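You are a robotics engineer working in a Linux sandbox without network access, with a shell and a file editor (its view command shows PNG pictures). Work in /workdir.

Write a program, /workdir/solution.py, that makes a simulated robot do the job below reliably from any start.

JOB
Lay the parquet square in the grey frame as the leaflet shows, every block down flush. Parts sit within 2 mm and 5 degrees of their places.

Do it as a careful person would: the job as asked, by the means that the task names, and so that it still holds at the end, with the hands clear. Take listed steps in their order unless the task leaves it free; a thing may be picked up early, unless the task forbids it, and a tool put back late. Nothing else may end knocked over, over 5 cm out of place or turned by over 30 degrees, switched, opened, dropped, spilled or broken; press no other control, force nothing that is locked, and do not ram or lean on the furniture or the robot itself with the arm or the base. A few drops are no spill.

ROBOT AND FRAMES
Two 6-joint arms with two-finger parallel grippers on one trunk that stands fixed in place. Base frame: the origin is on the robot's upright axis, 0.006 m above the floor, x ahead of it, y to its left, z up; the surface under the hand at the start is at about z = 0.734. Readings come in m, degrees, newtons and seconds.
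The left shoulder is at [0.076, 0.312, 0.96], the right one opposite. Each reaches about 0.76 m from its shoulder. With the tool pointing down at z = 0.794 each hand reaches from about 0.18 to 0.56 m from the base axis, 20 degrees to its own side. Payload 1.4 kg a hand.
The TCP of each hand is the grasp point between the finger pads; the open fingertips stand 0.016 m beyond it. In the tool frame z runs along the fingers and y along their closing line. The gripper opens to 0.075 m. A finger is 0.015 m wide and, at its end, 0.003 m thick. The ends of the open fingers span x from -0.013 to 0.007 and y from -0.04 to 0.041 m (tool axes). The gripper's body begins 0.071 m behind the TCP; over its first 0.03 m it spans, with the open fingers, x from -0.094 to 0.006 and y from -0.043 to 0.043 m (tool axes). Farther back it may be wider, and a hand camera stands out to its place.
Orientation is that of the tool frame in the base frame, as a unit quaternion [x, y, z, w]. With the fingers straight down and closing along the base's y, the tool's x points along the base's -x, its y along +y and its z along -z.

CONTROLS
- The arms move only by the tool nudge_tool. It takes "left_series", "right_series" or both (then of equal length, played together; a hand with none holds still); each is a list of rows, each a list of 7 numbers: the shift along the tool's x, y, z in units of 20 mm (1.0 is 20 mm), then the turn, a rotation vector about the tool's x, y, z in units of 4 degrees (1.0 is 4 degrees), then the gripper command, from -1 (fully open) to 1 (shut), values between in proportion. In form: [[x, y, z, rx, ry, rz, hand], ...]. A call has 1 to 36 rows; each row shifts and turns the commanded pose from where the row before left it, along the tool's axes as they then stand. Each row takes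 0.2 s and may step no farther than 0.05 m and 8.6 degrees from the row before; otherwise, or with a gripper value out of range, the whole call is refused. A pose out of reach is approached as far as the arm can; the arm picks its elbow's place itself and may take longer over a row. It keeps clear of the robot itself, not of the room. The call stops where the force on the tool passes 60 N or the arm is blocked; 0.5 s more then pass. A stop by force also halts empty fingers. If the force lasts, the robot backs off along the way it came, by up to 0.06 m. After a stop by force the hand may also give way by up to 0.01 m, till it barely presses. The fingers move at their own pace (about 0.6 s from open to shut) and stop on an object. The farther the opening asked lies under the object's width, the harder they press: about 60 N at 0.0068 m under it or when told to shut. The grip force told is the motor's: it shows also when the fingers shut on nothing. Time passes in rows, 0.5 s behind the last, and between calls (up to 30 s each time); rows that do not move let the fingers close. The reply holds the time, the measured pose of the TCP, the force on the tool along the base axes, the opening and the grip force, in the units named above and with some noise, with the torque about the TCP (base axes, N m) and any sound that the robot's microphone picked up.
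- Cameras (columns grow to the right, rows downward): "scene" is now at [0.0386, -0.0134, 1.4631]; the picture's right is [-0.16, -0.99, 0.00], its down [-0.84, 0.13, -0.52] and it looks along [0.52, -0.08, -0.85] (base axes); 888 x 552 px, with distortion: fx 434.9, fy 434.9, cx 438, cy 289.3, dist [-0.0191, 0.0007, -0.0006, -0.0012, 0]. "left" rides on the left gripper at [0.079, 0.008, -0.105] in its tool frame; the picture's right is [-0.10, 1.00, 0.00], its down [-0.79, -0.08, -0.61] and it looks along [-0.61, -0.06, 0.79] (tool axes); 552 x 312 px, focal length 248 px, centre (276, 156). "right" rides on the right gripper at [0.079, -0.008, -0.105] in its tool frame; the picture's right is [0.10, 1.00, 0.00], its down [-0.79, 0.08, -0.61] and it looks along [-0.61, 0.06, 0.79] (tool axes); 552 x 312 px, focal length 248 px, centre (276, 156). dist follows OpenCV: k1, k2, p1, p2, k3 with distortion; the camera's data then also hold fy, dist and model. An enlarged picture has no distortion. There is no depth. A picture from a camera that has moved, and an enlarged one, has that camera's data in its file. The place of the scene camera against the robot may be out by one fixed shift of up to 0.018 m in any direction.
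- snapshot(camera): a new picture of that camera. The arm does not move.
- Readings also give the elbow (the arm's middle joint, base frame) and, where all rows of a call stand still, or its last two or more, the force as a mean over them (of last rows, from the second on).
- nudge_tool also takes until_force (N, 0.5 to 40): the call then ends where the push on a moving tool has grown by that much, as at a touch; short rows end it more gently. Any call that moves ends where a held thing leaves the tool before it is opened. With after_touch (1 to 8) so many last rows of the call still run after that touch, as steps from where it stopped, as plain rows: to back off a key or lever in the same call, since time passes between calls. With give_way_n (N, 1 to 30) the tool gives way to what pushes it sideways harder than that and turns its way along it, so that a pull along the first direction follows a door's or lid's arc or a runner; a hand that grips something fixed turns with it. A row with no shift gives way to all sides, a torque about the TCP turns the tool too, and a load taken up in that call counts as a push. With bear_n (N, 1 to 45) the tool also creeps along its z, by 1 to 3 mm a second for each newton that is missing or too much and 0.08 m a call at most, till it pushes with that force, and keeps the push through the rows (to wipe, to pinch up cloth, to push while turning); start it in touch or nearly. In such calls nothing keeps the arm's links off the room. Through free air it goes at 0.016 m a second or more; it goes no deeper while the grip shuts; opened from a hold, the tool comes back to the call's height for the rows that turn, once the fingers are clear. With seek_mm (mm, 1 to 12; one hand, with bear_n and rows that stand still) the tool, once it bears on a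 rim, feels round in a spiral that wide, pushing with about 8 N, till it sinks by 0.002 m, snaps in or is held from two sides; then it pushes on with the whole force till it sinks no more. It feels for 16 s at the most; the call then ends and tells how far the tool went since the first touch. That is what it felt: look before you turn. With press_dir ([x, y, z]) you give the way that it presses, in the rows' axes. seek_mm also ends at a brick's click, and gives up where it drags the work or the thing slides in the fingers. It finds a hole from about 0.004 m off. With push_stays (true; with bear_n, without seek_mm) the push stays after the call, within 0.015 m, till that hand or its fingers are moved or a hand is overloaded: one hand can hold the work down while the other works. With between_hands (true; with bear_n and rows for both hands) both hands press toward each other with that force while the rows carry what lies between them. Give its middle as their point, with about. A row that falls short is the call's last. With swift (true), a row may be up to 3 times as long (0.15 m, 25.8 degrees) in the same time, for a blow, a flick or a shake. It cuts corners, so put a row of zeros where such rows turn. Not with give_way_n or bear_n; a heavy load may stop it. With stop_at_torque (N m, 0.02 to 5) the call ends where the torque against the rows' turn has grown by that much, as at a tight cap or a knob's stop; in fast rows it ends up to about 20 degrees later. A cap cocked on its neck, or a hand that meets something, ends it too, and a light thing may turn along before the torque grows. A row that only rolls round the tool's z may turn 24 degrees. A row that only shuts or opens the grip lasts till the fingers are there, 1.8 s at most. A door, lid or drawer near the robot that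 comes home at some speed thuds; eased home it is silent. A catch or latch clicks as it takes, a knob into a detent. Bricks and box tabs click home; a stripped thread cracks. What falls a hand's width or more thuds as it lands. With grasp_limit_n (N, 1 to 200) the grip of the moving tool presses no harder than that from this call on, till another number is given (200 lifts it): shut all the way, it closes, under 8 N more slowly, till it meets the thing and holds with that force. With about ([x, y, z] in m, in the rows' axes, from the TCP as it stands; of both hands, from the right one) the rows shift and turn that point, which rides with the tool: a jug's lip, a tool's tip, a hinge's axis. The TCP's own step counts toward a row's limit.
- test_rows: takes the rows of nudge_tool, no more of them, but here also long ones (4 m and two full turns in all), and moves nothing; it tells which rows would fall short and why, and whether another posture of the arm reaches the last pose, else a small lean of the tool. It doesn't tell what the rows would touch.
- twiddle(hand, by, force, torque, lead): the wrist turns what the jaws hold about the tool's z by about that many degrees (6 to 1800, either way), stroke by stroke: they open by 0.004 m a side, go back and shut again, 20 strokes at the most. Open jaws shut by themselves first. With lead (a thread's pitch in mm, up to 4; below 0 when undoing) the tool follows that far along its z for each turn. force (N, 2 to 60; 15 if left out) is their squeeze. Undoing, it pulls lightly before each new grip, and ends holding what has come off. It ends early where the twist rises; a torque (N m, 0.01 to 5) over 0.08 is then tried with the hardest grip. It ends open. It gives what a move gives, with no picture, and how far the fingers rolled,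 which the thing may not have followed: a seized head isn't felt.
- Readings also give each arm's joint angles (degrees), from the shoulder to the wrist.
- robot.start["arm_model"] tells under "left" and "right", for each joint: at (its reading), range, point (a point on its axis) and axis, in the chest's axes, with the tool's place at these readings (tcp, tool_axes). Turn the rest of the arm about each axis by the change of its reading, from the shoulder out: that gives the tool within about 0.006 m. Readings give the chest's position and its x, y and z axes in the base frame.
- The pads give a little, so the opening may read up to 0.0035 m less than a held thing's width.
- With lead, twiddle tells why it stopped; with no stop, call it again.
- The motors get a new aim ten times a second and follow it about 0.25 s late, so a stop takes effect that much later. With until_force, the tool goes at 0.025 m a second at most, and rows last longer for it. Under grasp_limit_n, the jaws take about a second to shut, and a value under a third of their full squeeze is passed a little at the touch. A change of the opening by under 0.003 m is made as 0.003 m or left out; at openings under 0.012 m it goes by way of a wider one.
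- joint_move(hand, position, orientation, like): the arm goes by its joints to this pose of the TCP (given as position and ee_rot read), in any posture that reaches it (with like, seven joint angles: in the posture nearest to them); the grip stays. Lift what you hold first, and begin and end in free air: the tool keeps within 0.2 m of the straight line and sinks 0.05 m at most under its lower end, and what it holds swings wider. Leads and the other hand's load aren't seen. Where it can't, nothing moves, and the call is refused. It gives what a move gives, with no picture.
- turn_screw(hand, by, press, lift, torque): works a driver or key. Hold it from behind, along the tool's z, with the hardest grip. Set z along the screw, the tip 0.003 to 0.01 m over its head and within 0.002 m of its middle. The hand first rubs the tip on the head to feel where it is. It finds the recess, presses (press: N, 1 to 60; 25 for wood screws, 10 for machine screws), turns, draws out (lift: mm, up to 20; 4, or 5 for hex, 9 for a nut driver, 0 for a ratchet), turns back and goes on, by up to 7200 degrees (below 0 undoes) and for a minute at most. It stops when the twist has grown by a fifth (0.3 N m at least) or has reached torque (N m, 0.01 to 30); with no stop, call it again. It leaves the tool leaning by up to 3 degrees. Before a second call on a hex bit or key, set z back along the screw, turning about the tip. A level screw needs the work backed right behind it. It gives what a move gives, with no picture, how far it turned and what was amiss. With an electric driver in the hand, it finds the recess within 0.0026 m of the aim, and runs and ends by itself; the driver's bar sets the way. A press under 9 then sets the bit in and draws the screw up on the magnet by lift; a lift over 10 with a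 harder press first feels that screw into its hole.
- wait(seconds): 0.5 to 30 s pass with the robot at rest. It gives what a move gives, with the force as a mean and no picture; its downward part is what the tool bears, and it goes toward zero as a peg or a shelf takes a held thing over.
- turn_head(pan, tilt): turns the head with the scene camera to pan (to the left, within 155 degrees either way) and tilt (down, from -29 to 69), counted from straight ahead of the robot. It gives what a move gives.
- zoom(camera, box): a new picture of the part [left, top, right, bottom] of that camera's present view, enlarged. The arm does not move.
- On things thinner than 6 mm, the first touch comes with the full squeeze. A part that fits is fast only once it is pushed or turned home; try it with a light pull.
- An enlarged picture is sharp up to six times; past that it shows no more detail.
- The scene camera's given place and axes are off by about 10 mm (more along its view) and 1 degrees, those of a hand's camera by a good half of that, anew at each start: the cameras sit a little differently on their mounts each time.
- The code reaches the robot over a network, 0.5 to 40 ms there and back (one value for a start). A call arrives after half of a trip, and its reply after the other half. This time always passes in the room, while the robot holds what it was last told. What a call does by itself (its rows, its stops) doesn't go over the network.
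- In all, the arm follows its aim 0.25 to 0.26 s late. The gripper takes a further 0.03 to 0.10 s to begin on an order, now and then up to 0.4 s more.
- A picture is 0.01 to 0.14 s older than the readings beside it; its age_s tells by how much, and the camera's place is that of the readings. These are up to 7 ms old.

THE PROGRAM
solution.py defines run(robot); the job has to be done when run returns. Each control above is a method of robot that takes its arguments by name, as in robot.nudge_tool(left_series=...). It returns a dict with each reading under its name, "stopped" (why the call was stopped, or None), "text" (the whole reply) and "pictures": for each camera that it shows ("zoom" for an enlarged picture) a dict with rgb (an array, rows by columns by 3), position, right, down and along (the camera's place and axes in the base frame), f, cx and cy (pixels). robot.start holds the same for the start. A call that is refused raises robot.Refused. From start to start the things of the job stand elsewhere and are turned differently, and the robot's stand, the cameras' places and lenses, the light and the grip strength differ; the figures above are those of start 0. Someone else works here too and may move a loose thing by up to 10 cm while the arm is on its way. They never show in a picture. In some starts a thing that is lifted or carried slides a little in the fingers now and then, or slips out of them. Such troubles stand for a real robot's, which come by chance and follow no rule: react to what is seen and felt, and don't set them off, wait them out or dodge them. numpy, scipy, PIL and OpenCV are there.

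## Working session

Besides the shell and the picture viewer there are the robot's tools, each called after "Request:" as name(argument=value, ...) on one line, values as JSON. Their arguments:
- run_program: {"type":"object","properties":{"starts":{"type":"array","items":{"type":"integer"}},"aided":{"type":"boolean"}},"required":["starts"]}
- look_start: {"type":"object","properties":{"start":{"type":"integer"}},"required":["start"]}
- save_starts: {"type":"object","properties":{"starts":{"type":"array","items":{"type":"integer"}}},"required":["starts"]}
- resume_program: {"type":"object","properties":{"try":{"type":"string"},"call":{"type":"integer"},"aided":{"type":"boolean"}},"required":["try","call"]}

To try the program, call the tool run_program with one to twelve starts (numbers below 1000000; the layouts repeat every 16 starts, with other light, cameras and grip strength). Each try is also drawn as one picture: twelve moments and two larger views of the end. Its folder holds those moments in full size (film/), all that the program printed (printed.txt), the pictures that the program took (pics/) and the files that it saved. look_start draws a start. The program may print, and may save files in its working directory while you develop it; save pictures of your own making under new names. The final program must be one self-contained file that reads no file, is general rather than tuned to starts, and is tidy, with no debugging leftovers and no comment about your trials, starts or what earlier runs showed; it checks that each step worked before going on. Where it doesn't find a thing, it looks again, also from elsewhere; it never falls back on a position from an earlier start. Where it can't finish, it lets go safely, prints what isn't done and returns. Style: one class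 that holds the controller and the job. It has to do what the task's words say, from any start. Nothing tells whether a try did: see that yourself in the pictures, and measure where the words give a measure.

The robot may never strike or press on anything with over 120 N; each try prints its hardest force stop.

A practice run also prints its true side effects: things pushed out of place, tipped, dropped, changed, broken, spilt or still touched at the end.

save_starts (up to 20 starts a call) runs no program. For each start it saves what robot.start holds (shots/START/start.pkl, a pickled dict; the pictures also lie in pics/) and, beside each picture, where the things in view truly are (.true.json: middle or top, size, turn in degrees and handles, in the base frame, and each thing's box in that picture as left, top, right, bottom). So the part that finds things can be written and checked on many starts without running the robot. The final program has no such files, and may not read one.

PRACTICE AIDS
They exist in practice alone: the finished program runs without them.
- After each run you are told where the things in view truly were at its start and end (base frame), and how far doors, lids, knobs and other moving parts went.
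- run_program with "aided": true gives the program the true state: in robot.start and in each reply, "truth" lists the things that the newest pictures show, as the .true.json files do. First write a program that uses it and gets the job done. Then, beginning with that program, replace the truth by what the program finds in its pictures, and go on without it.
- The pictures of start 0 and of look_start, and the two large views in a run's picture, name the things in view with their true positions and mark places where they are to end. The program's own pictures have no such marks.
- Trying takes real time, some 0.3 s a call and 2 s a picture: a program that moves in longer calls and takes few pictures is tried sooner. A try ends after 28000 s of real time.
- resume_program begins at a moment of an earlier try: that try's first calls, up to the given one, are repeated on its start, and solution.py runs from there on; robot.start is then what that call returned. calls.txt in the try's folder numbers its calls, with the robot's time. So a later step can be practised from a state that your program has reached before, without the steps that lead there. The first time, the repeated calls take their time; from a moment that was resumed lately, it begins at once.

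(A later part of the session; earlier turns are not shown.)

View /workdir/tmp/m0.png

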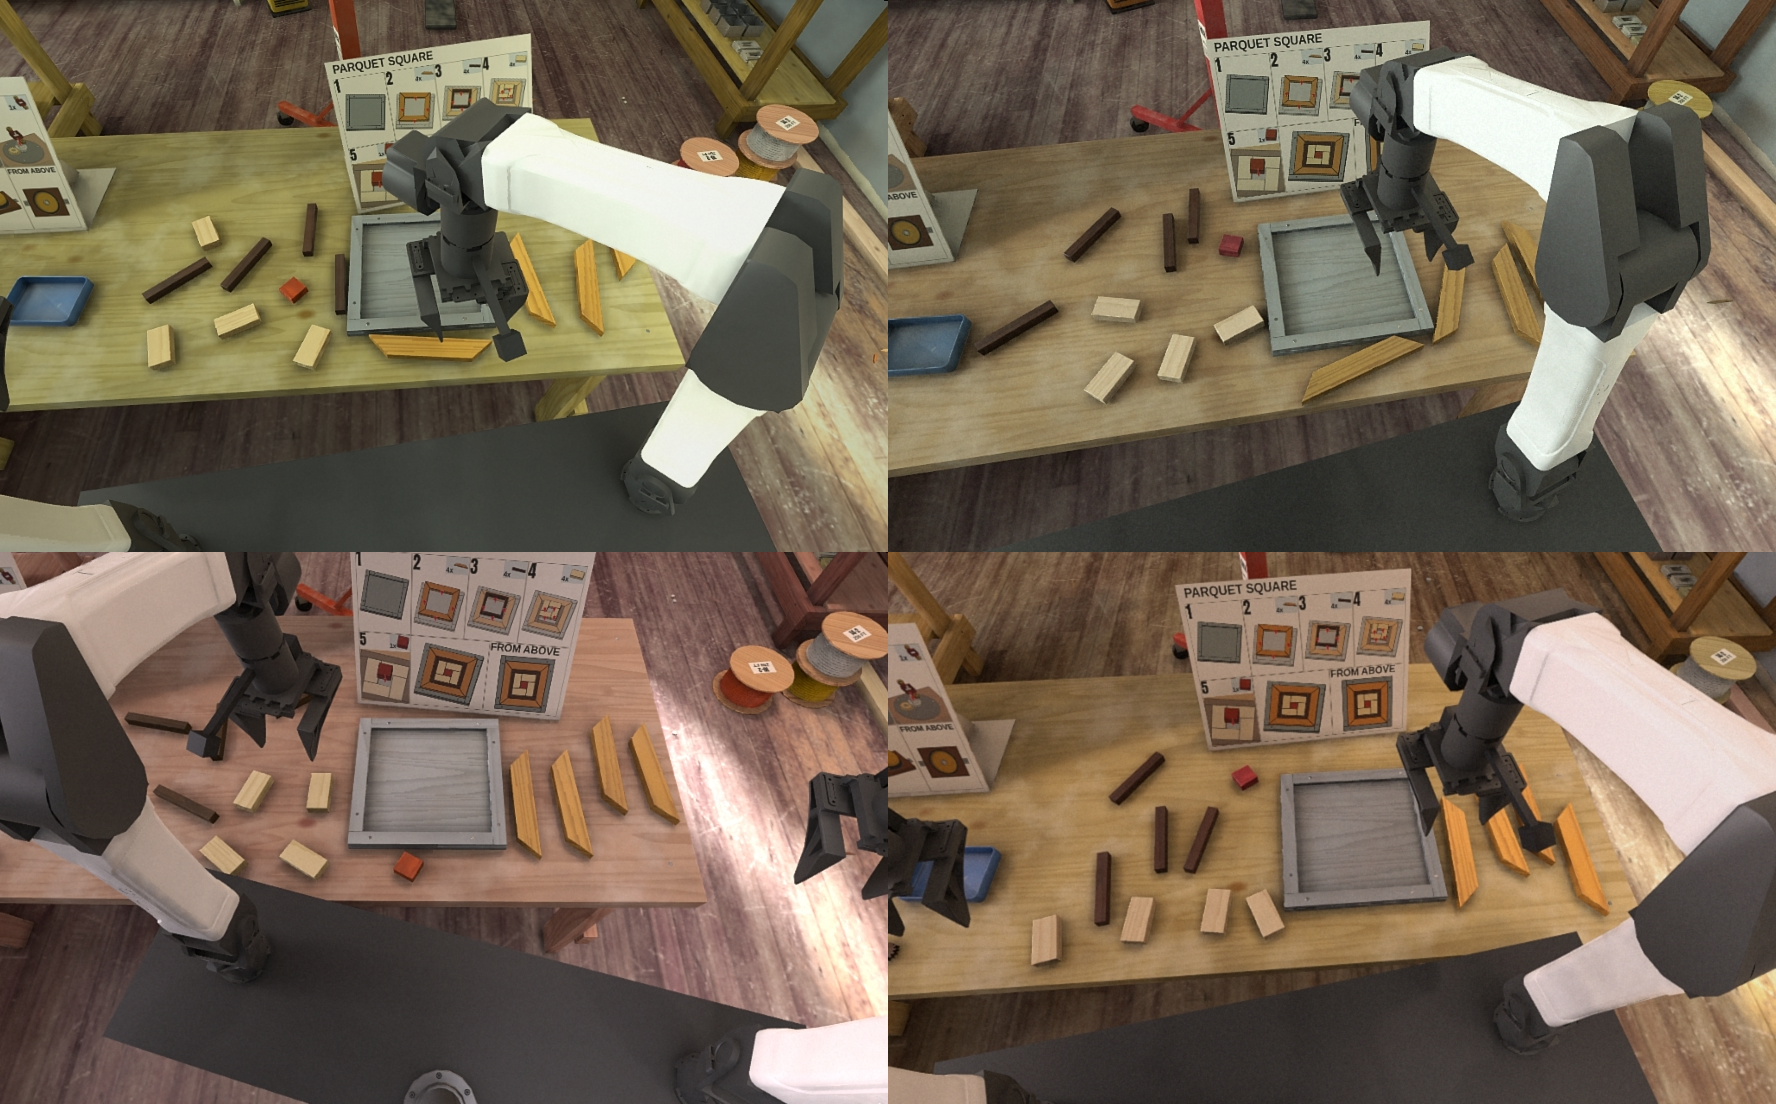

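View /workdir/tmp/m1.png

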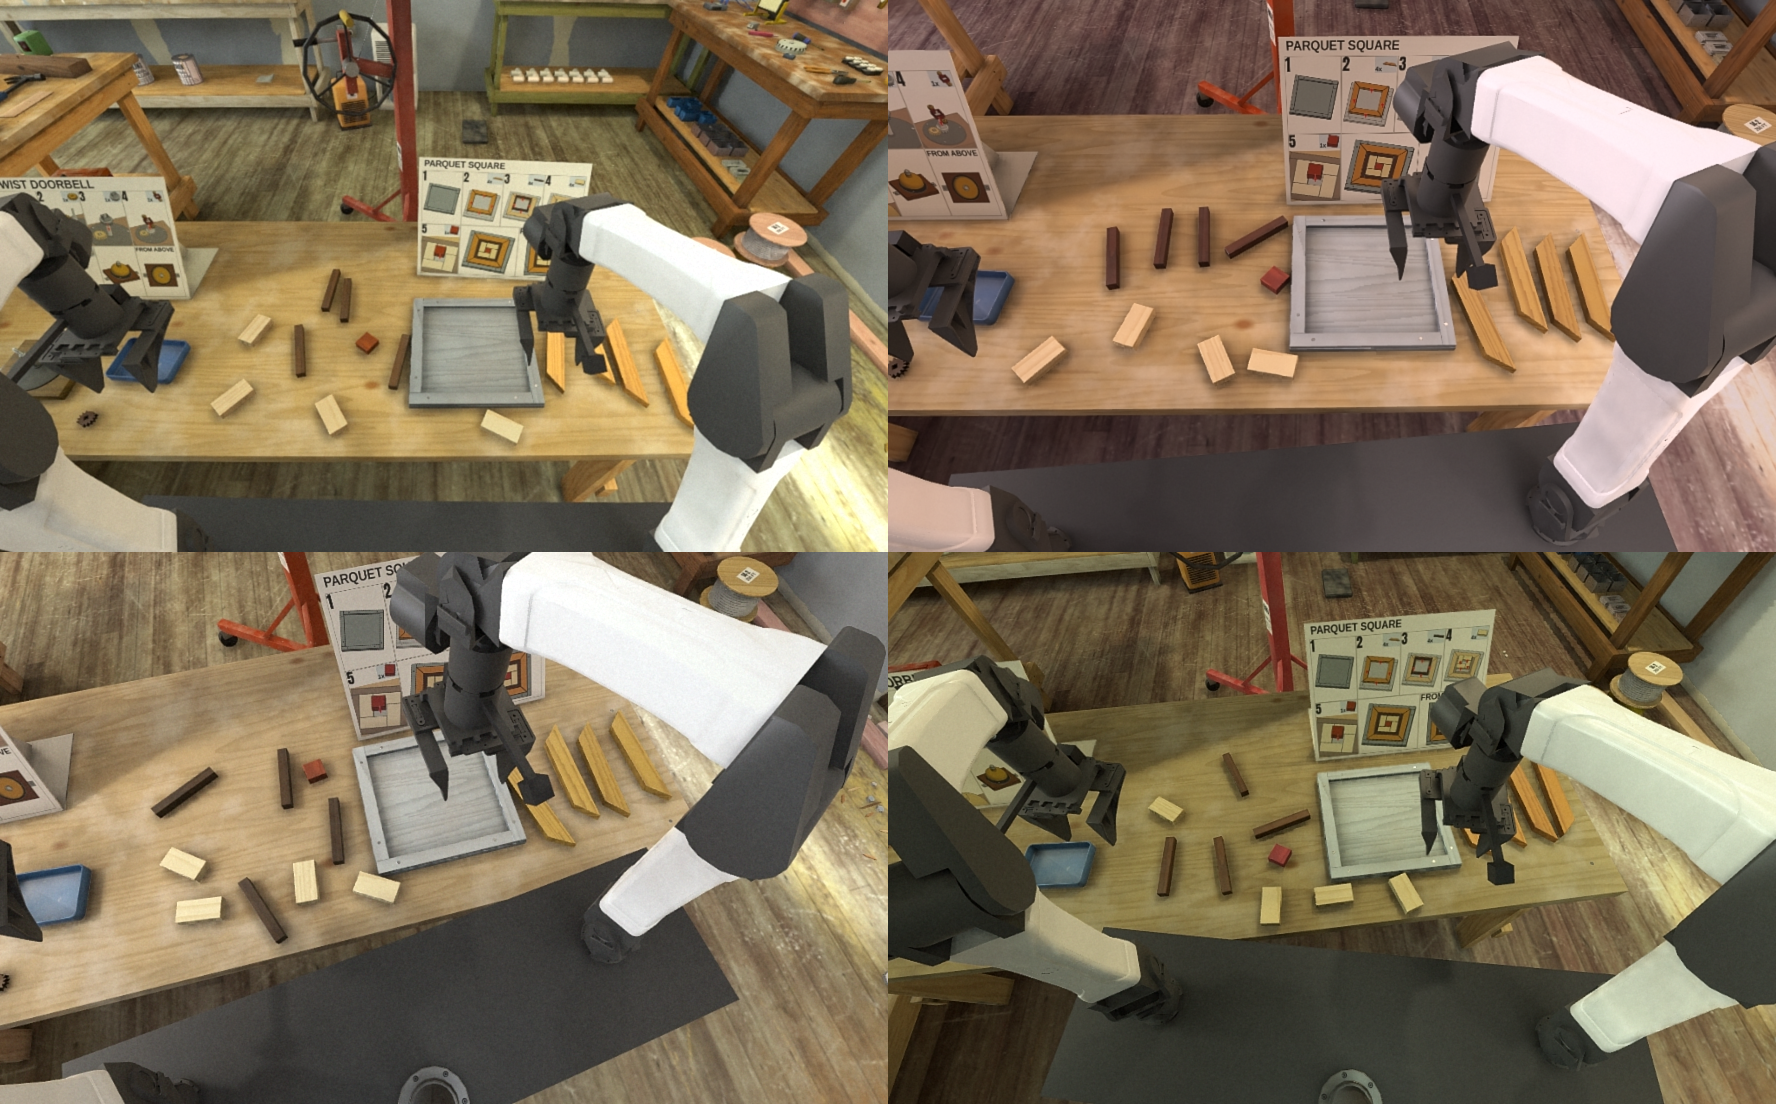

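```bash
cd /workdir; python3 -c "
import pickle
from PIL import Image
im=Image.new('RGB',(666*2,330*4))
for i in range(8):
    d=pickle.load(open(f'shots/{8+i}/start.pkl','rb'))
    im.paste(Image.fromarray(d['pictures']['scene']['rgb']).crop((0,20,888,460)).resize((666,330)),((i%2)*666,(i//2)*330))
im.save('tmp/m2.png')
"
cat > solution.py <<'E'
import numpy as np
def run(robot):
    s=robot.start
    print([k for k in s])
    print(s.get('truth'))
    r=robot.zoom(camera='scene',box=[340,60,600,170])
    print(r['text']); print({k:{kk:(vv if kk!='rgb' else vv.shape) for kk,vv in p.items()} for k,p in r['pictures'].items()})
    r=robot.zoom(camera='scene',box=[480,80,570,170])
    print({k:{kk:(vv if kk!='rgb' else vv.shape) for kk,vv in p.items()} for k,p in r['pictures'].items()})
    r=robot.zoom(camera='scene',box=[335,150,525,320])
    print({k:{kk:(vv if kk!='rgb' else vv.shape) for kk,vv in p.items()} for k,p in r['pictures'].items()})
    r=robot.turn_head(pan=5,tilt=50)
    print(r['text'],list(r['pictures']))
    r=robot.zoom(camera='scene',box=[280,80,580,300])
    r=robot.zoom(camera='left',box=[0,0,552,312])
    print({k:{kk:(vv if kk!='rgb' else vv.shape) for kk,vv in p.items()} for k,p in r['pictures'].items()})
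    r=robot.zoom(camera='left',box=[138,78,414,234])
    print({k:{kk:(vv if kk!='rgb' else vv.shape) for kk,vv in p.items()} for k,p in r['pictures'].items()})
    r=robot.nudge_tool(left_series=[[0,0,0,0,0,0,0]]*3)
    print(r['text'],list(r['pictures']), list(r))
    r=robot.test_rows(left_series=[[0,0,8,0,0,0,0],[-20,0,0,0,0,0,0],[-5,0,0,0,0,0,0]])
    print(r)
    print([a for a in dir(robot) if not a.startswith('_')])
E
```

```text
(no output)
```

View /workdir/tmp/m2.png

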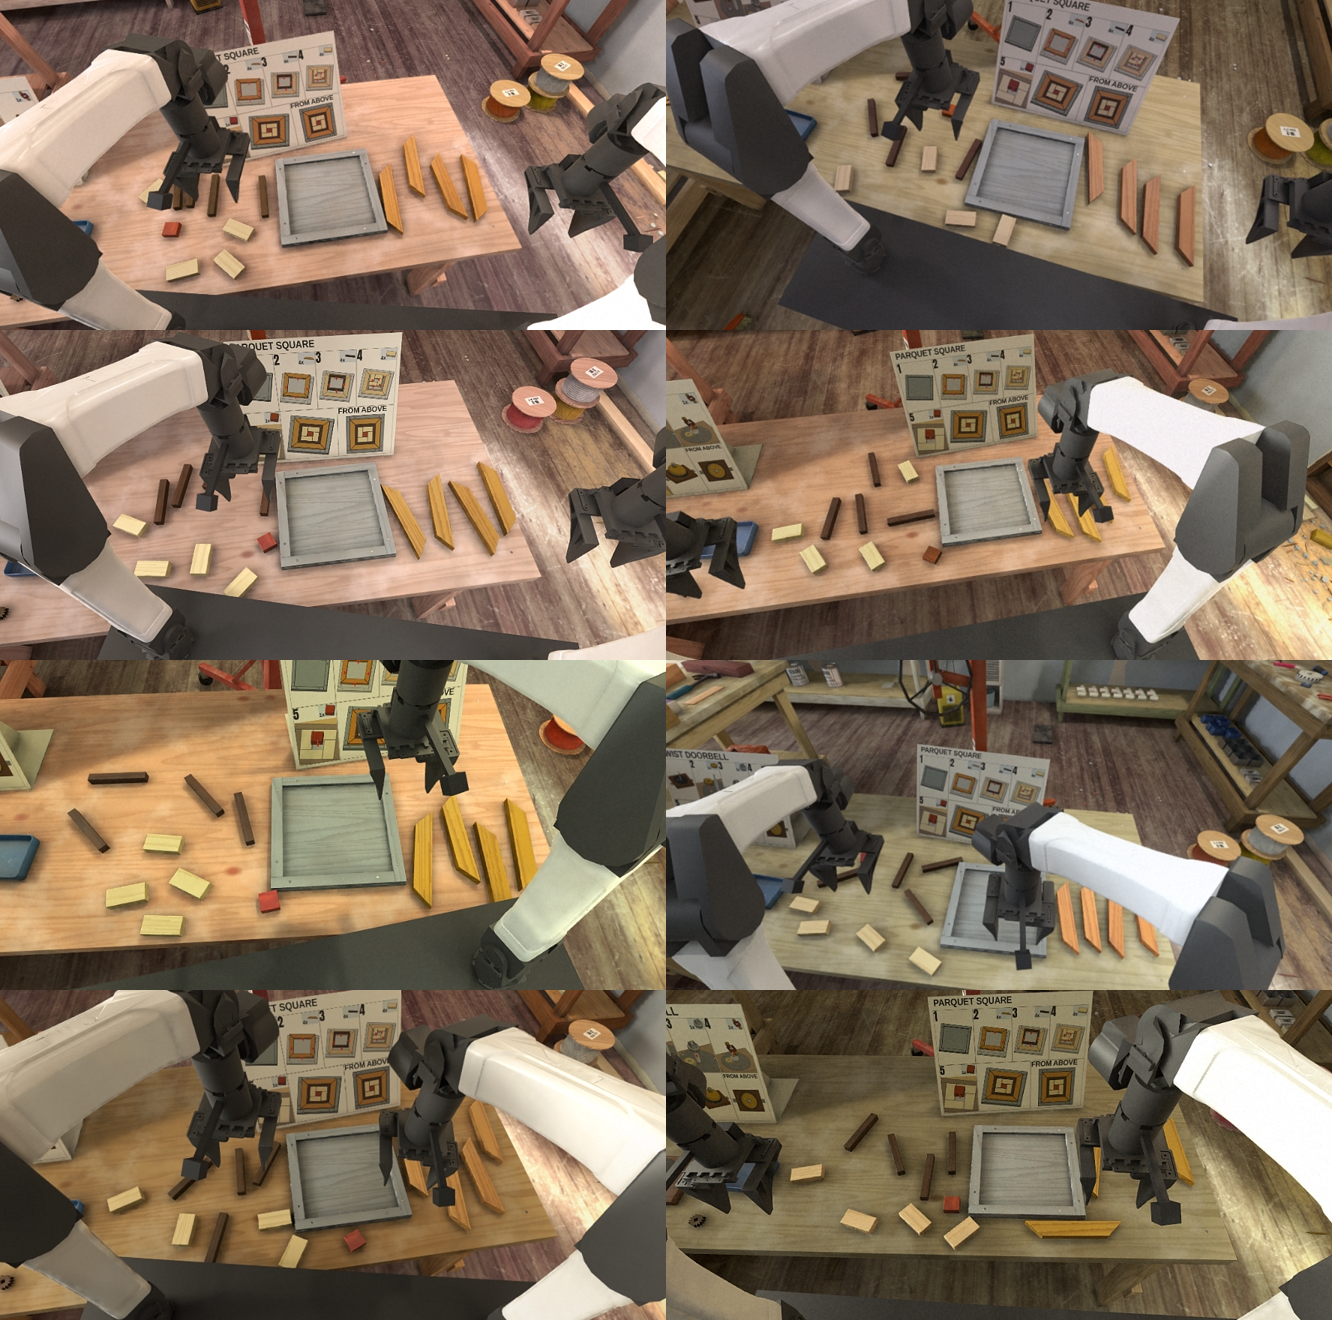

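Request:
run_program(starts=[2], aided=true)

```text
start 2: the program ran to its end; ended at 3 s after 9 calls; force stops 0; side effects: none; picture: runs/003_start2/film.png
truly, at the start (base frame, m): oak border middle [0.457, -0.027, 0.755], turned 16.0 degrees; oak border middle [0.479, -0.108, 0.755], turned 19.0 degrees; oak border middle [0.587, -0.168, 0.755], turned 15.0 degrees; oak border middle [0.586, -0.251, 0.755], turned 20.0 degrees; walnut strip middle [0.583, 0.464, 0.755], turned -38.0 degrees; walnut strip middle [0.448, 0.722, 0.755], turned 93.0 degrees; walnut strip middle [0.461, 0.591, 0.755], turned 21.0 degrees; walnut strip middle [0.292, 0.574, 0.755], turned -102.0 degrees; maple block middle [0.245, 0.319, 0.755], turned -106.0 degrees; maple block middle [0.379, 0.343, 0.755], turned 14.0 degrees; maple block middle [0.349, 0.464, 0.755], turned -5.0 degrees; maple block middle [0.213, 0.457, 0.755], turned -114.0 degrees; cherry square middle [0.279, 0.141, 0.755], turned 165.0 degrees
truly, at the end (base frame, m): oak border middle [0.457, -0.027, 0.755], turned 16.0 degrees; oak border middle [0.479, -0.108, 0.755], turned 19.0 degrees; oak border middle [0.587, -0.168, 0.755], turned 15.0 degrees; oak border middle [0.586, -0.251, 0.755], turned 20.0 degrees; walnut strip middle [0.583, 0.464, 0.755], turned -38.0 degrees; walnut strip middle [0.448, 0.722, 0.755], turned 93.0 degrees; walnut strip middle [0.461, 0.591, 0.755], turned 21.0 degrees; walnut strip middle [0.292, 0.574, 0.755], turned -102.0 degrees; maple block middle [0.245, 0.319, 0.755], turned -106.0 degrees; maple block middle [0.379, 0.343, 0.755], turned 14.0 degrees; maple block middle [0.349, 0.464, 0.755], turned -5.0 degrees; maple block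 middle [0.213, 0.457, 0.755], turned -114.0 degrees; cherry square middle [0.279, 0.141, 0.755], turned 165.0 degrees
 'right_finger_gap', 'right_finger_force', 'right_joint angles', 'right_elbow', "left joints allow a turn about the tool's z of", 'chest position', 'chest axes', 'head pan, tilt', 'truth', 'pictures']
{'stopped': None, 'text': 'left hand would fall short: row 2, 3 (row 2: joint 4 at its end (1 is at the shoulder); short by 0.185 m and 0.0 degrees; no clear posture reaches the last pose from here)', 'left hand would fall short': 'row 2, 3 (row 2: joint 4 at its end (1 is at the shoulder); short by 0.185 m and 0.0 degrees; no clear posture reaches the last pose from here)', 'truth': [{'name': 'oak border', 'centre': [0.457, -0.027, 0.755], 'size': [0.227, 0.038, 0.019], 'yaw': 16.0, 'tilt': 0, 'foot_top_z': [0.746, 0.765]}, {'name': 'oak border', 'centre': [0.479, -0.108, 0.755], 'size': [0.227, 0.038, 0.019], 'yaw': 19.0, 'tilt': 0, 'foot_top_z': [0.746, 0.765]}, {'name': 'oak border', 'centre': [0.587, -0.168, 0.755], 'size': [0.227, 0.038, 0.019], 'yaw': 15.0, 'tilt': 0, 'foot_top_z': [0.746, 0.765]}, {'name': 'oak border', 'centre': [0.586, -0.251, 0.755], 'size': [0.227, 0.038, 0.019], 'yaw': 20.0, 'tilt': 0, 'foot_top_z': [0.746, 0.765]}, {'name': 'walnut strip', 'centre': [0.583, 0.464, 0.755], 'size': [0.133, 0.019, 0.019], 'yaw': -38.0, 'tilt': 0, 'foot_top_z': [0.746, 0.765]}, {'name': 'walnut strip', 'centre': [0.448, 0.722, 0.755], 'size': [0.133, 0.019, 0.019], 'yaw': 93.0, 'tilt': 0, 'foot_top_z': [0.746, 0.765]}, {'name': 'walnut strip', 'centre': [0.461, 0.591, 0.755], 'size': [0.133, 0.019, 0.019], 'yaw': 21.0, 'tilt': 0, 'foot_top_z': [0.746, 0.765]}, {'name': 'walnut strip', 'centre': [0.292, 0.574, 0.755], 'size': [0.133, 0.019, 0.019],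 'yaw': -102.0, 'tilt': 0, 'foot_top_z': [0.746, 0.765]}, {'name': 'maple block', 'centre': [0.245, 0.319, 0.755], 'size': [0.076, 0.038, 0.019], 'yaw': -106.0, 'tilt': 0, 'foot_top_z': [0.746, 0.765]}, {'name': 'maple block', 'centre': [0.379, 0.343, 0.755], 'size': [0.076, 0.038, 0.019], 'yaw': 14.0, 'tilt': 0, 'foot_top_z': [0.746, 0.765]}, {'name': 'maple block', 'centre': [0.349, 0.464, 0.755], 'size': [0.076, 0.038, 0.019], 'yaw': -5.0, 'tilt': 0, 'foot_top_z': [0.746, 0.765]}, {'name': 'maple block', 'centre': [0.213, 0.457, 0.755], 'size': [0.076, 0.038, 0.019], 'yaw': -114.0, 'tilt': 0, 'foot_top_z': [0.746, 0.765]}, {'name': 'cherry square', 'centre': [0.279, 0.141, 0.755], 'size': [0.038, 0.038, 0.019], 'yaw': 165.0, 'tilt': 0, 'foot_top_z': [0.746, 0.765]}], 'pictures': {}}
['Refused', 'start']
```

```bash
cd /workdir; ls -R runs/003_start2 | head -50; cut -c1-700 runs/003_start2/printed.txt; cat runs/003_start2/calls.txt
```

```text
runs/003_start2:
calls.txt
film
film.png
pics
printed.txt
solution.py

runs/003_start2/film:
00_0s.png
01_0s.png
02_0s.png
03_0s.png
04_0s.png
05_0s.png
06_3s.png
07_3s.png
08_3s.png
09_3s.png
10_3s.png
11_3s.png

runs/003_start2/pics:
000_left.json
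000_left.png
000_right.json
000_right.png
000_scene.json
000_scene.png
001_zoom.json
001_zoom.png
002_zoom.json
002_zoom.png
003_zoom.json
003_zoom.png
005_zoom.json
005_zoom.png
006_zoom.json
006_zoom.png
007_zoom.json
007_zoom.png
['stopped', 'text', 'time_s', 'left_position', 'left_ee_rot', 'left_ft_force', 'left_moment', 'left_finger_gap', 'left_finger_force', 'left_joint angles', 'left_elbow', 'right_position', 'right_ee_rot', 'right_ft_force', 'right_moment', 'right_finger_gap', 'right_finger_force', 'right_joint angles', 'right_elbow', 'chest position', 'chest axes', 'head pan, tilt', 'truth', 'pictures', 'arm_model']
[{'name': 'oak border', 'centre': [0.457, -0.027, 0.755], 'size': [0.227, 0.038, 0.019], 'yaw': 16.0, 'tilt': 0, 'foot_top_z': [0.746, 0.765]}, {'name': 'oak border', 'centre': [0.479, -0.108, 0.755], 'size': [0.227, 0.038, 0.019], 'yaw': 19.0, 'tilt': 0, 'foot_top_z': [0.746, 0.765]}, {'name': 'oak border', 'centre': [0.587, -0.168, 0.755], 'size': [0.227, 0.038, 0.019], 'yaw': 15.0, 'tilt': 0, 'foot_top_z': [0.746, 0.765]}, {'name': 'oak border', 'centre': [0.586, -0.251, 0.755], 'size': [0.227, 0.038, 0.019], 'yaw': 20.0, 'tilt': 0, 'foot_top_z': [0.746, 0.765]}, {'name': 'walnut strip', 'centre': [0.583, 0.464, 0.755], 'size': [0.133, 0.019, 0.019], 'yaw': -38.0, 'tilt': 0, 'foot_top_z':
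3.39 times; it has an f, cx and cy of its own
{'zoom': {'position': array([0.0263, 0.0177, 1.4538]), 'right': array([ 0.2372, -0.9715,  0.    ]), 'down': array([-0.8818, -0.2153, -0.4195]), 'along': array([ 0.4076,  0.0995, -0.9077]), 'f': 1479.5, 'cx': 333.2, 'cy': 868.8, 'age_s': 0.026, 'rgb': (549, 888, 3)}}
{'zoom': {'position': array([0.0263, 0.0177, 1.4538]), 'right': array([ 0.2372, -0.9715,  0.    ]), 'down': array([-0.8818, -0.2153, -0.4195]), 'along': array([ 0.4076,  0.0995, -0.9077]), 'f': 2631.3, 'cx': -84.1, 'cy': 1269.5, 'age_s': 0.022, 'rgb': (549, 888, 3)}}
{'zoom': {'position': array([0.0263, 0.0177, 1.4538]), 'right': array([ 0.2372, -0.9715,  0.    ]), 'down': array([-0.8818, -0.2153, -0.4195]), 'along': array([ 0.4076,  0.0995, -0.9077]), 'f': 1406.6, 'cx': 469.5, 'cy': 450.2, 'age_s': 0.039, 'rgb': (549, 888, 3)}}
time_s: 1.3
left_position: [0.3299, 0.3208, 0.9681]
left_ee_rot: [0.005, 1.0, 0.004, -0.008]
left_ft_force: [0.0, 0.1, 0.2]
left_moment: [-0.01, -0.03, -0.02]
left_finger_gap: 0.075
left_finger_force: 0.0
left_joint angles: [-3.4, 10.1, 0.0, 96.4, 74.3, 90.6, -4.0]
left_elbow: [0.126, 0.304, 1.22]
right_position: [0.3038, -0.3847, 0.9885]
right_ee_rot: [0.003, 1.0, -0.004, -0.009]
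right_ft_force: [0.4, 0.5, -0.2]
right_moment: [0.0, 0.01, 0.03]
right_finger_gap: 0.075
right_finger_force: 0.1
right_joint angles: [-16.0, 6.8, 0.0, 95.6, 78.4, 90.8, -15.7]
right_elbow: [0.1091, -0.3142, 1.2219]
chest position: [-0.0002, 0.0001, 0.9599]
chest axes: [[1.0, 0.0, 0.0], [0.0, 1.0, 0.0], [0.0, 0.0, 1.0]]
head pan, tilt: [5.1, 50.0] []
{'zoom': {'position': array([0.253 , 0.3275, 1.0751]), 'right': array([0.1072, 0.9943, 0.0073]), 'down': array([ 0.7961, -0.0902,  0.5984]), 'along': array([ 0.5956, -0.0582, -0.8012]), 'f': 248.4, 'cx': 276.0, 'cy': 156.0, 'age_s': 0.026, 'rgb': (312, 552, 3)}}
{'zoom': {'position': array([0.253 , 0.3275, 1.0751]), 'right': array([0.1072, 0.9943, 0.0073]), 'down': array([ 0.7961, -0.0902,  0.5984]), 'along': array([ 0.5956, -0.0582, -0.8012]), 'f': 496.8, 'cx': 276.0, 'cy': 156.0, 'age_s': 0.046, 'rgb': (312, 552, 3)}}
time_s: 2.8
left_position: [0.3299, 0.3207, 0.9681]
left_ee_rot: [0.005, 1.0, 0.004, -0.008]
left_ft_force: [0.3, 0.3, 0.3]
left_mean force: [-0.04, 0.06, 0.18]
left_moment: [0.0, -0.01, -0.02]
left_finger_gap: 0.038
left_finger_force: 0.2
left_joint angles: [-3.4, 10.1, 0.0, 96.4, 74.3, 90.6, -4.0]
left_elbow: [0.126, 0.304, 1.22]
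right_position: [0.3038, -0.3847, 0.9885]
right_ee_rot: [0.003, 1.0, -0.004, -0.009]
right_ft_force: [0.0, 0.3, -1.0]
right_mean force: [-0.22, 0.1, 0.12]
right_moment: [0.0, 0.02, -0.01]
right_finger_gap: 0.075
right_finger_force: 0.0
right_joint angles: [-16.0, 6.8, 0.0, 95.6, 78.4, 90.8, -15.7]
right_elbow: [0.1091, -0.3142, 1.2219]
left joints allow a turn about the tool's z of: [120.0, -130.0]
chest position: [-0.0002, 0.0001, 0.9599]
chest axes: [[1.0, 0.0, 0.0], [0.0, 1.0, 0.0], [0.0, 0.0, 1.0]]
head pan, tilt: [5.1, 50.0] [] ['stopped', 'text', 'time_s', 'left_position', 'left_ee_rot', 'left_ft_force', 'left_mean force', 'left_moment', 'left_finger_gap', 'left_finger_force', 'left_joint angles', 'left_elbow', 'right_position', 'right_ee_rot', 'right_ft_force', 'right_mean force', 'right_moment', 'right_finger_gap', 'right_finger_force', 'right_joint angles', 'right_elbow', "left joints allow a turn about the tool's z of", 'chest position', 'chest axes', 'head pan, tilt', 'truth', 'pictures']
{'stopped': None, 'text': 'left hand would fall short: row 2, 3 (row 2: joint 4 at its end (1 is at the shoulder); short by 0.185 m and 0.0 degrees; no clear posture reaches the last pose from here)', 'left hand would fall short': 'row 2, 3 (row 2: joint 4 at its end (1 is at the shoulder); short by 0.185 m and 0.0 degrees; no clear posture reaches the last pose from here)', 'truth': [{'name': 'oak border', 'centre': [0.457, -0.027, 0.755], 'size': [0.227, 0.038, 0.019], 'yaw': 16.0, 'tilt': 0, 'foot_top_z': [0.746, 0.765]}, {'name': 'oak border', 'centre': [0.479, -0.108, 0.755], 'size': [0.227, 0.038, 0.019], 'yaw': 19.0, 'tilt': 0, 'foot_top_z': [0.746, 0.765]}, {'name': 'oak border', 'ce
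['Refused', 'start']
1 0.0 s zoom
2 0.1 s zoom
3 0.1 s zoom
4 1.3 s turn_head
5 1.4 s zoom
6 1.4 s zoom
7 1.4 s zoom
8 2.8 s nudge_tool
9 2.8 s test_rows
```

View /workdir/runs/003_start2/film.png

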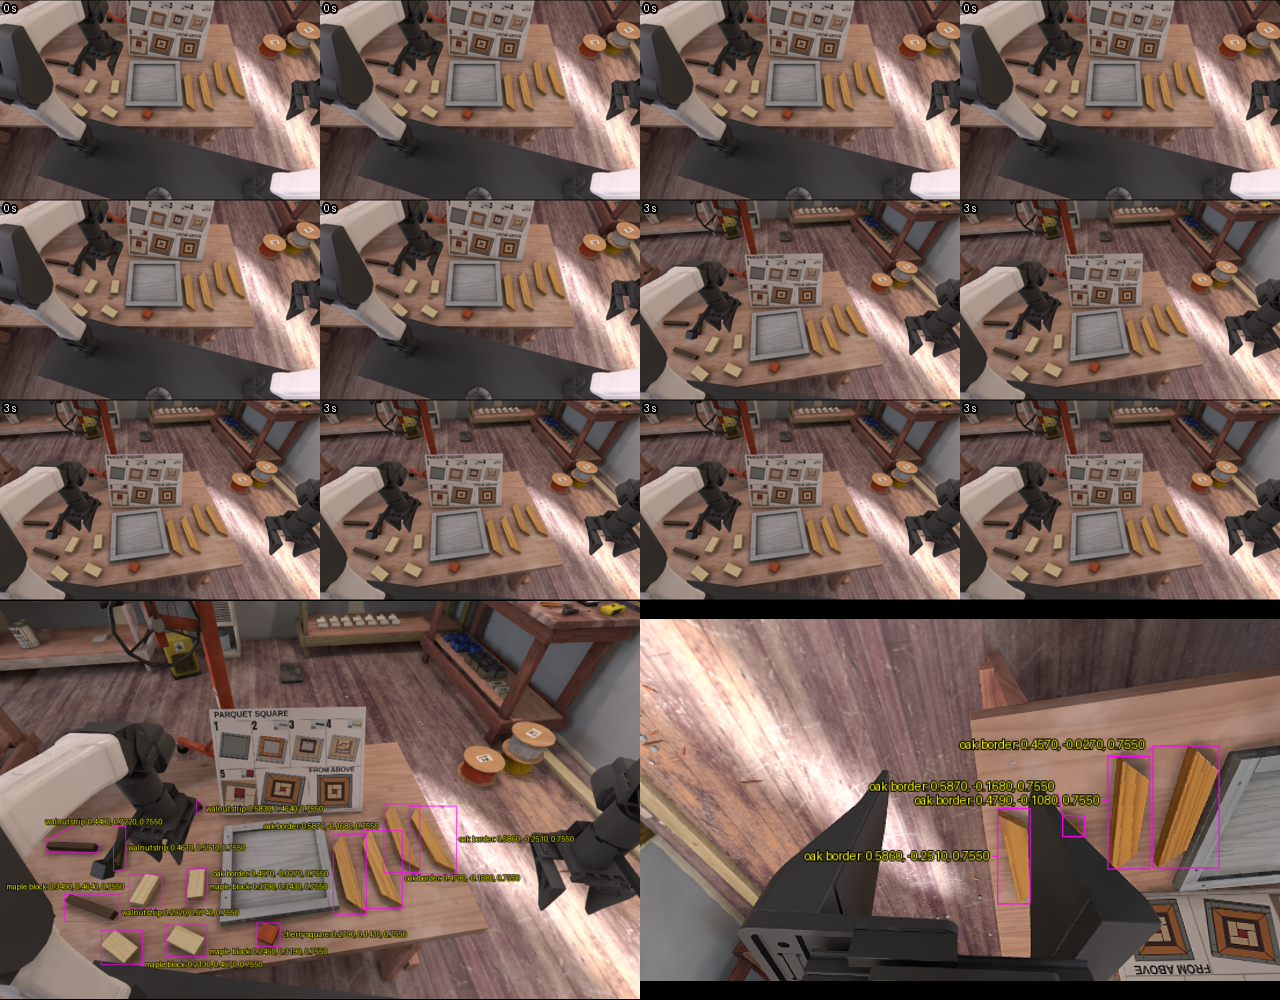

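```bash
cd /workdir; python3 -c "
from PIL import Image
im=Image.new('RGB',(888*2,549*2))
for i,n in enumerate(['001','002','003','005']):
    im.paste(Image.open(f'runs/003_start2/pics/{n}_zoom.png'),((i%2)*888,(i//2)*549))
im.save('tmp/z.png')"
```

```text
(no output)
```

View /workdir/tmp/z.png

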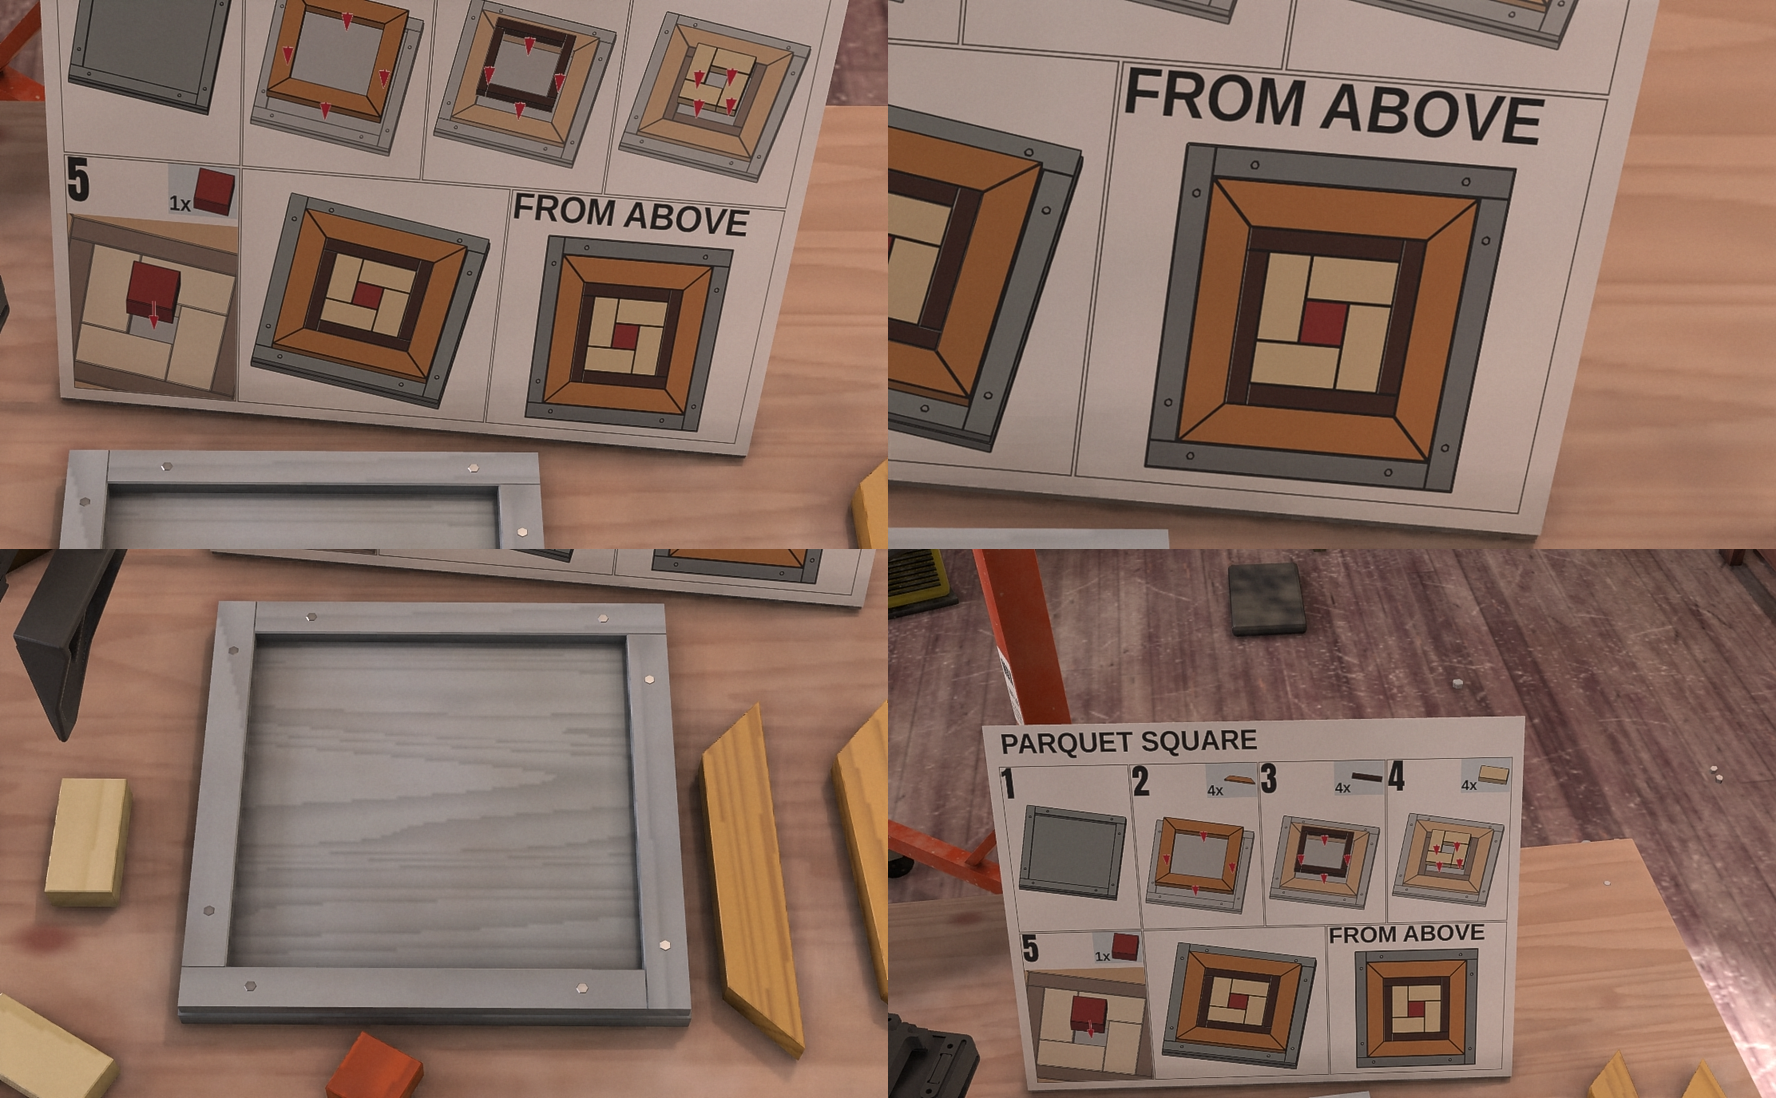

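```bash
cd /workdir; python3 -c "
import cv2,numpy as np
im=cv2.imread('runs/003_start2/pics/002_zoom.png')
src=np.float32([[1187-888,144],[1516-888,169],[1451-888,492],[1146-888,466]])
H=cv2.getPerspectiveTransform(src,np.float32([[0,0],[800,0],[800,800],[0,800]]))
w=cv2.warpPerspective(im,H,(800,800),flags=cv2.INTER_CUBIC)
w=(255*(w/255.)**0.5).astype(np.uint8)
cv2.imwrite('tmp/z.png',w)"
```

```text
(no output)
```

View /workdir/tmp/z.png

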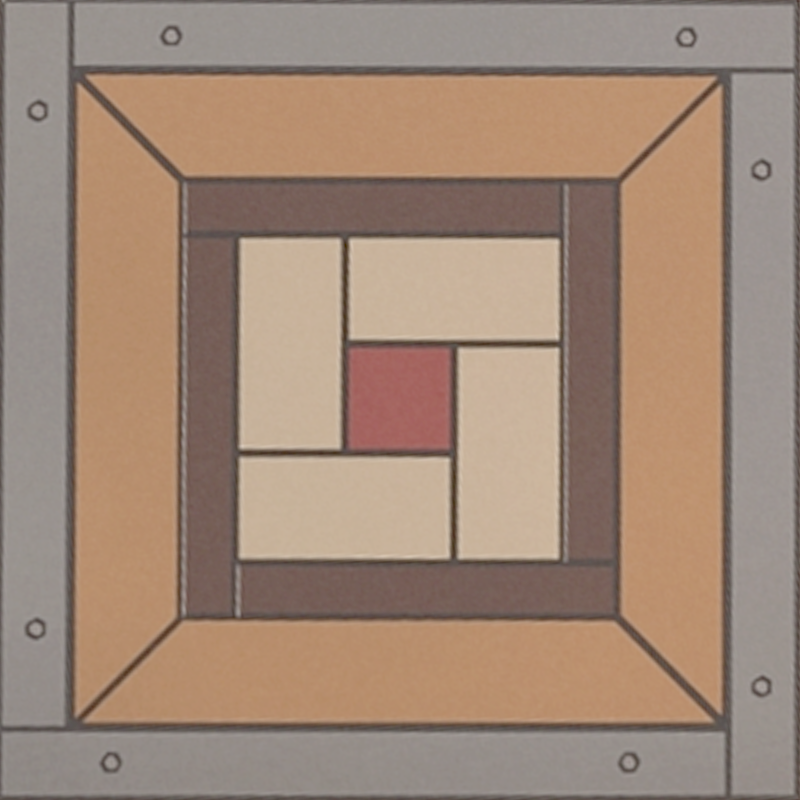

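```bash
cd /workdir
cat > solution.py <<'E'
import numpy as np, pickle, os, time, sys
from scipy.spatial.transform import Rotation as Rot
def run(robot):
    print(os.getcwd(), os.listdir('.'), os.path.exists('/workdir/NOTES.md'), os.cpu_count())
    log=[]
    st={'r':robot.start}
    def call(name,**k):
        t=time.time()
        r=getattr(robot,name)(**k)
        log.append((name,k,{a:b for a,b in r.items() if a not in('pictures','truth')}))
        if 'right_position' in r:
            st['r']=r
            print('%.2f'%(time.time()-t),r['time_s'],np.round(np.sum(k.get('right_series',[[0]*7]),0)[:6],3),r['right_position'],r['right_ee_rot'],r['right_joint angles'],r['right_ft_force'],r['stopped'])
        return r
    def rel(d,n=1,rv=(0,0,0),g=-1):
        return call('nudge_tool',right_series=[list(np.array(d)/20/n)+list(np.array(rv)/4/n)+[g]]*n)
    rel([0,0,0],2)
    rel([-120,80,120],8)
    rel([0,0,0],2); rel([0,0,0],2)
    for ax in range(3):
        for s in (1,-1):
            for i in range(10):
                d=[0,0,0]; d[ax]=s*1.0
                rel(d)
    for ax in range(3):
        for s in (1,-1):
            for i in range(4):
                d=[0,0,0]; d[ax]=s*0.5
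                rel([0,0,0],rv=d)
    for ax in range(3):
        for s in (1,-1):
            d=[0,0,0]; d[ax]=s*20
            rel(d,2)
    t=time.time(); r=robot.snapshot(camera='right'); print(time.time()-t, list(r))
    pickle.dump(log,open('log.pkl','wb'))
E
```

```text
(no output)
```

Request:
run_program(starts=[3], aided=true)

```text
start 3: the program ran to its end; ended at 72 s after 95 calls; force stops 0; side effects: none; picture: runs/004_start3/film.png
truly, at the start (base frame, m): oak border middle [0.367, -0.355, 0.758], turned 169.0 degrees; oak border middle [0.407, -0.446, 0.758], turned -3.0 degrees; oak border middle [0.421, -0.512, 0.758], turned -8.0 degrees; oak border middle [0.312, -0.564, 0.758], turned -9.0 degrees; walnut strip middle [0.48, 0.103, 0.758], turned 156.0 degrees; walnut strip middle [0.644, 0.218, 0.758], turned 136.0 degrees; walnut strip middle [0.495, 0.176, 0.758], turned -2.0 degrees; walnut strip middle [0.416, 0.277, 0.758], turned 0.0 degrees; maple block middle [0.314, 0.008, 0.758], turned -164.0 degrees; maple block middle [0.334, 0.088, 0.758], turned -15.0 degrees; maple block middle [0.338, 0.364, 0.758], turned 4.0 degrees; maple block middle [0.344, 0.217, 0.758], turned -14.0 degrees; cherry square middle [0.604, 0.01, 0.758], turned 115.0 degrees; blue tray middle [0.491, 0.539, 0.761], turned -101.0 degrees; stripped gear middle [0.371, 0.624, 0.752], turned -67.0 degrees
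truly, at the end (base frame, m): oak border middle [0.367, -0.355, 0.758], turned 169.0 degrees; oak border middle [0.407, -0.446, 0.758], turned -3.0 degrees; oak border middle [0.312, -0.564, 0.758], turned -9.0 degrees; walnut strip middle [0.48, 0.103, 0.758], turned 156.0 degrees; walnut strip middle [0.644, 0.218, 0.758], turned 136.0 degrees; walnut strip middle [0.495, 0.176, 0.758], turned -2.0 degrees; walnut strip middle [0.416, 0.277, 0.758], turned 0.0 degrees; maple block middle [0.314, 0.008, 0.758], turned -164.0 degrees; maple block middle [0.334, 0.088, 0.758], turned -15.0 degrees; maple block middle [0.338, 0.364, 0.758], turned 4.0 degrees; maple block middle [0.344, 0.217, 0.758], turned -14.0 degrees; cherry square middle [0.604, 0.01, 0.758], turned 115.0 degrees; blue tray middle [0.491, 0.539, 0.761], turned -101.0 degrees; stripped gear middle [0.371, 0.624, 0.752], turned -67.0 degrees; leaflet middle [0.775, -0.139, 0.881], turned -93.0 degrees
 0.5, 0.3] None
0.32 60.4 [ 0.     0.     0.     0.    -0.125  0.   ] [0.417, -0.176, 0.8772] [0.001, 1.0, 0.003, -0.008] [17.0, 36.4, 0.0, 80.0, 64.3, 89.4, 17.1] [2.7, 0.8, 0.0] None
0.28 61.1 [0.    0.    0.    0.    0.    0.125] [0.4169, -0.1765, 0.8768] [0.004, 1.0, 0.003, -0.008] [16.9, 36.4, 0.0, 80.2, 64.2, 89.4, 17.3] [1.1, 0.6, -0.3] None
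0.28 61.8 [0.    0.    0.    0.    0.    0.125] [0.4167, -0.1761, 0.8768] [0.004, 1.0, 0.003, -0.009] [16.9, 36.4, 0.0, 80.2, 64.2, 89.4, 17.4] [1.7, 0.3, 0.1] None
0.69 62.5 [0.    0.    0.    0.    0.    0.125] [0.4167, -0.1757, 0.8772] [0.01, 1.0, 0.003, -0.008] [16.9, 36.3, 0.0, 80.2, 64.2, 89.4, 18.0] [2.6, 0.4, -0.2] None
0.29 63.3 [0.    0.    0.    0.    0.    0.125] [0.4168, -0.1758, 0.877] [0.013, 1.0, 0.003, -0.008] [16.8, 36.4, 0.0, 80.2, 64.2, 89.4, 18.4] [1.9, 0.9, -0.4] None
0.30 64.0 [ 0.     0.     0.     0.     0.    -0.125] [0.4167, -0.1752, 0.8771] [0.012, 1.0, 0.003, -0.008] [16.9, 36.4, 0.0, 80.2, 64.2, 89.4, 18.3] [1.7, 0.6, 0.3] None
0.29 64.7 [ 0.     0.     0.     0.     0.    -0.125] [0.4167, -0.1756, 0.8771] [0.01, 1.0, 0.003, -0.008] [16.9, 36.4, 0.0, 80.2, 64.2, 89.4, 18.0] [1.8, -0.1, 0.9] None
0.29 65.5 [ 0.     0.     0.     0.     0.    -0.125] [0.4167, -0.1759, 0.877] [0.008, 1.0, 0.003, -0.008] [16.9, 36.4, 0.0, 80.2, 64.2, 89.4, 17.8] [2.1, 0.6, 0.4] None
0.30 66.2 [ 0.     0.     0.     0.     0.    -0.125] [0.4166, -0.1759, 0.8771] [0.003, 1.0, 0.003, -0.008] [16.9, 36.3, 0.0, 80.2, 64.2, 89.4, 17.3] [2.9, 0.9, 0.0] None
0.38 67.1 [1. 0. 0. 0. 0. 0.] [0.397, -0.1774, 0.8785] [-0.002, 1.0, 0.003, -0.008] [17.6, 32.0, 0.0, 86.9, 61.8, 89.4, 17.5] [3.2, 0.6, -0.2] None
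0.70 68.0 [-1.  0.  0.  0.  0.  0.] [0.4177, -0.1728, 0.8845] [0.0, 1.0, 0.008, 0.008] [17.3, 34.6, 0.0, 81.0, 63.3, 89.4, 17.3] [-1.6, -0.7, -0.2] None
0.39 69.0 [0. 1. 0. 0. 0. 0.] [0.418, -0.157, 0.8839] [-0.002, 1.0, 0.008, 0.007] [19.3, 35.9, 0.0, 79.0, 64.0, 89.4, 19.1] [-1.5, -0.9, 0.4] None
0.38 69.9 [ 0. -1.  0.  0.  0.  0.] [0.4178, -0.1739, 0.8798] [0.001, 1.0, 0.005, -0.002] [17.2, 35.9, 0.0, 80.2, 63.9, 89.4, 17.3] [2.1, 0.7, -0.4] None
0.37 70.8 [0. 0. 1. 0. 0. 0.] [0.419, -0.173, 0.8686] [0.001, 1.0, 0.007, 0.006] [17.2, 35.9, 0.0, 82.7, 60.5, 89.4, 17.3] [-0.4, -0.3, 1.6] None
0.38 71.8 [ 0.  0. -1.  0.  0.  0.] [0.4164, -0.1743, 0.8763] [0.0, 1.0, 0.004, -0.003] [17.2, 35.9, 0.0, 81.0, 63.3, 89.4, 17.2] [-0.5, 0.3, -0.9] None
0.36111021041870117 ['stopped', 'text', 'taken', 'truth', 'pictures']
```

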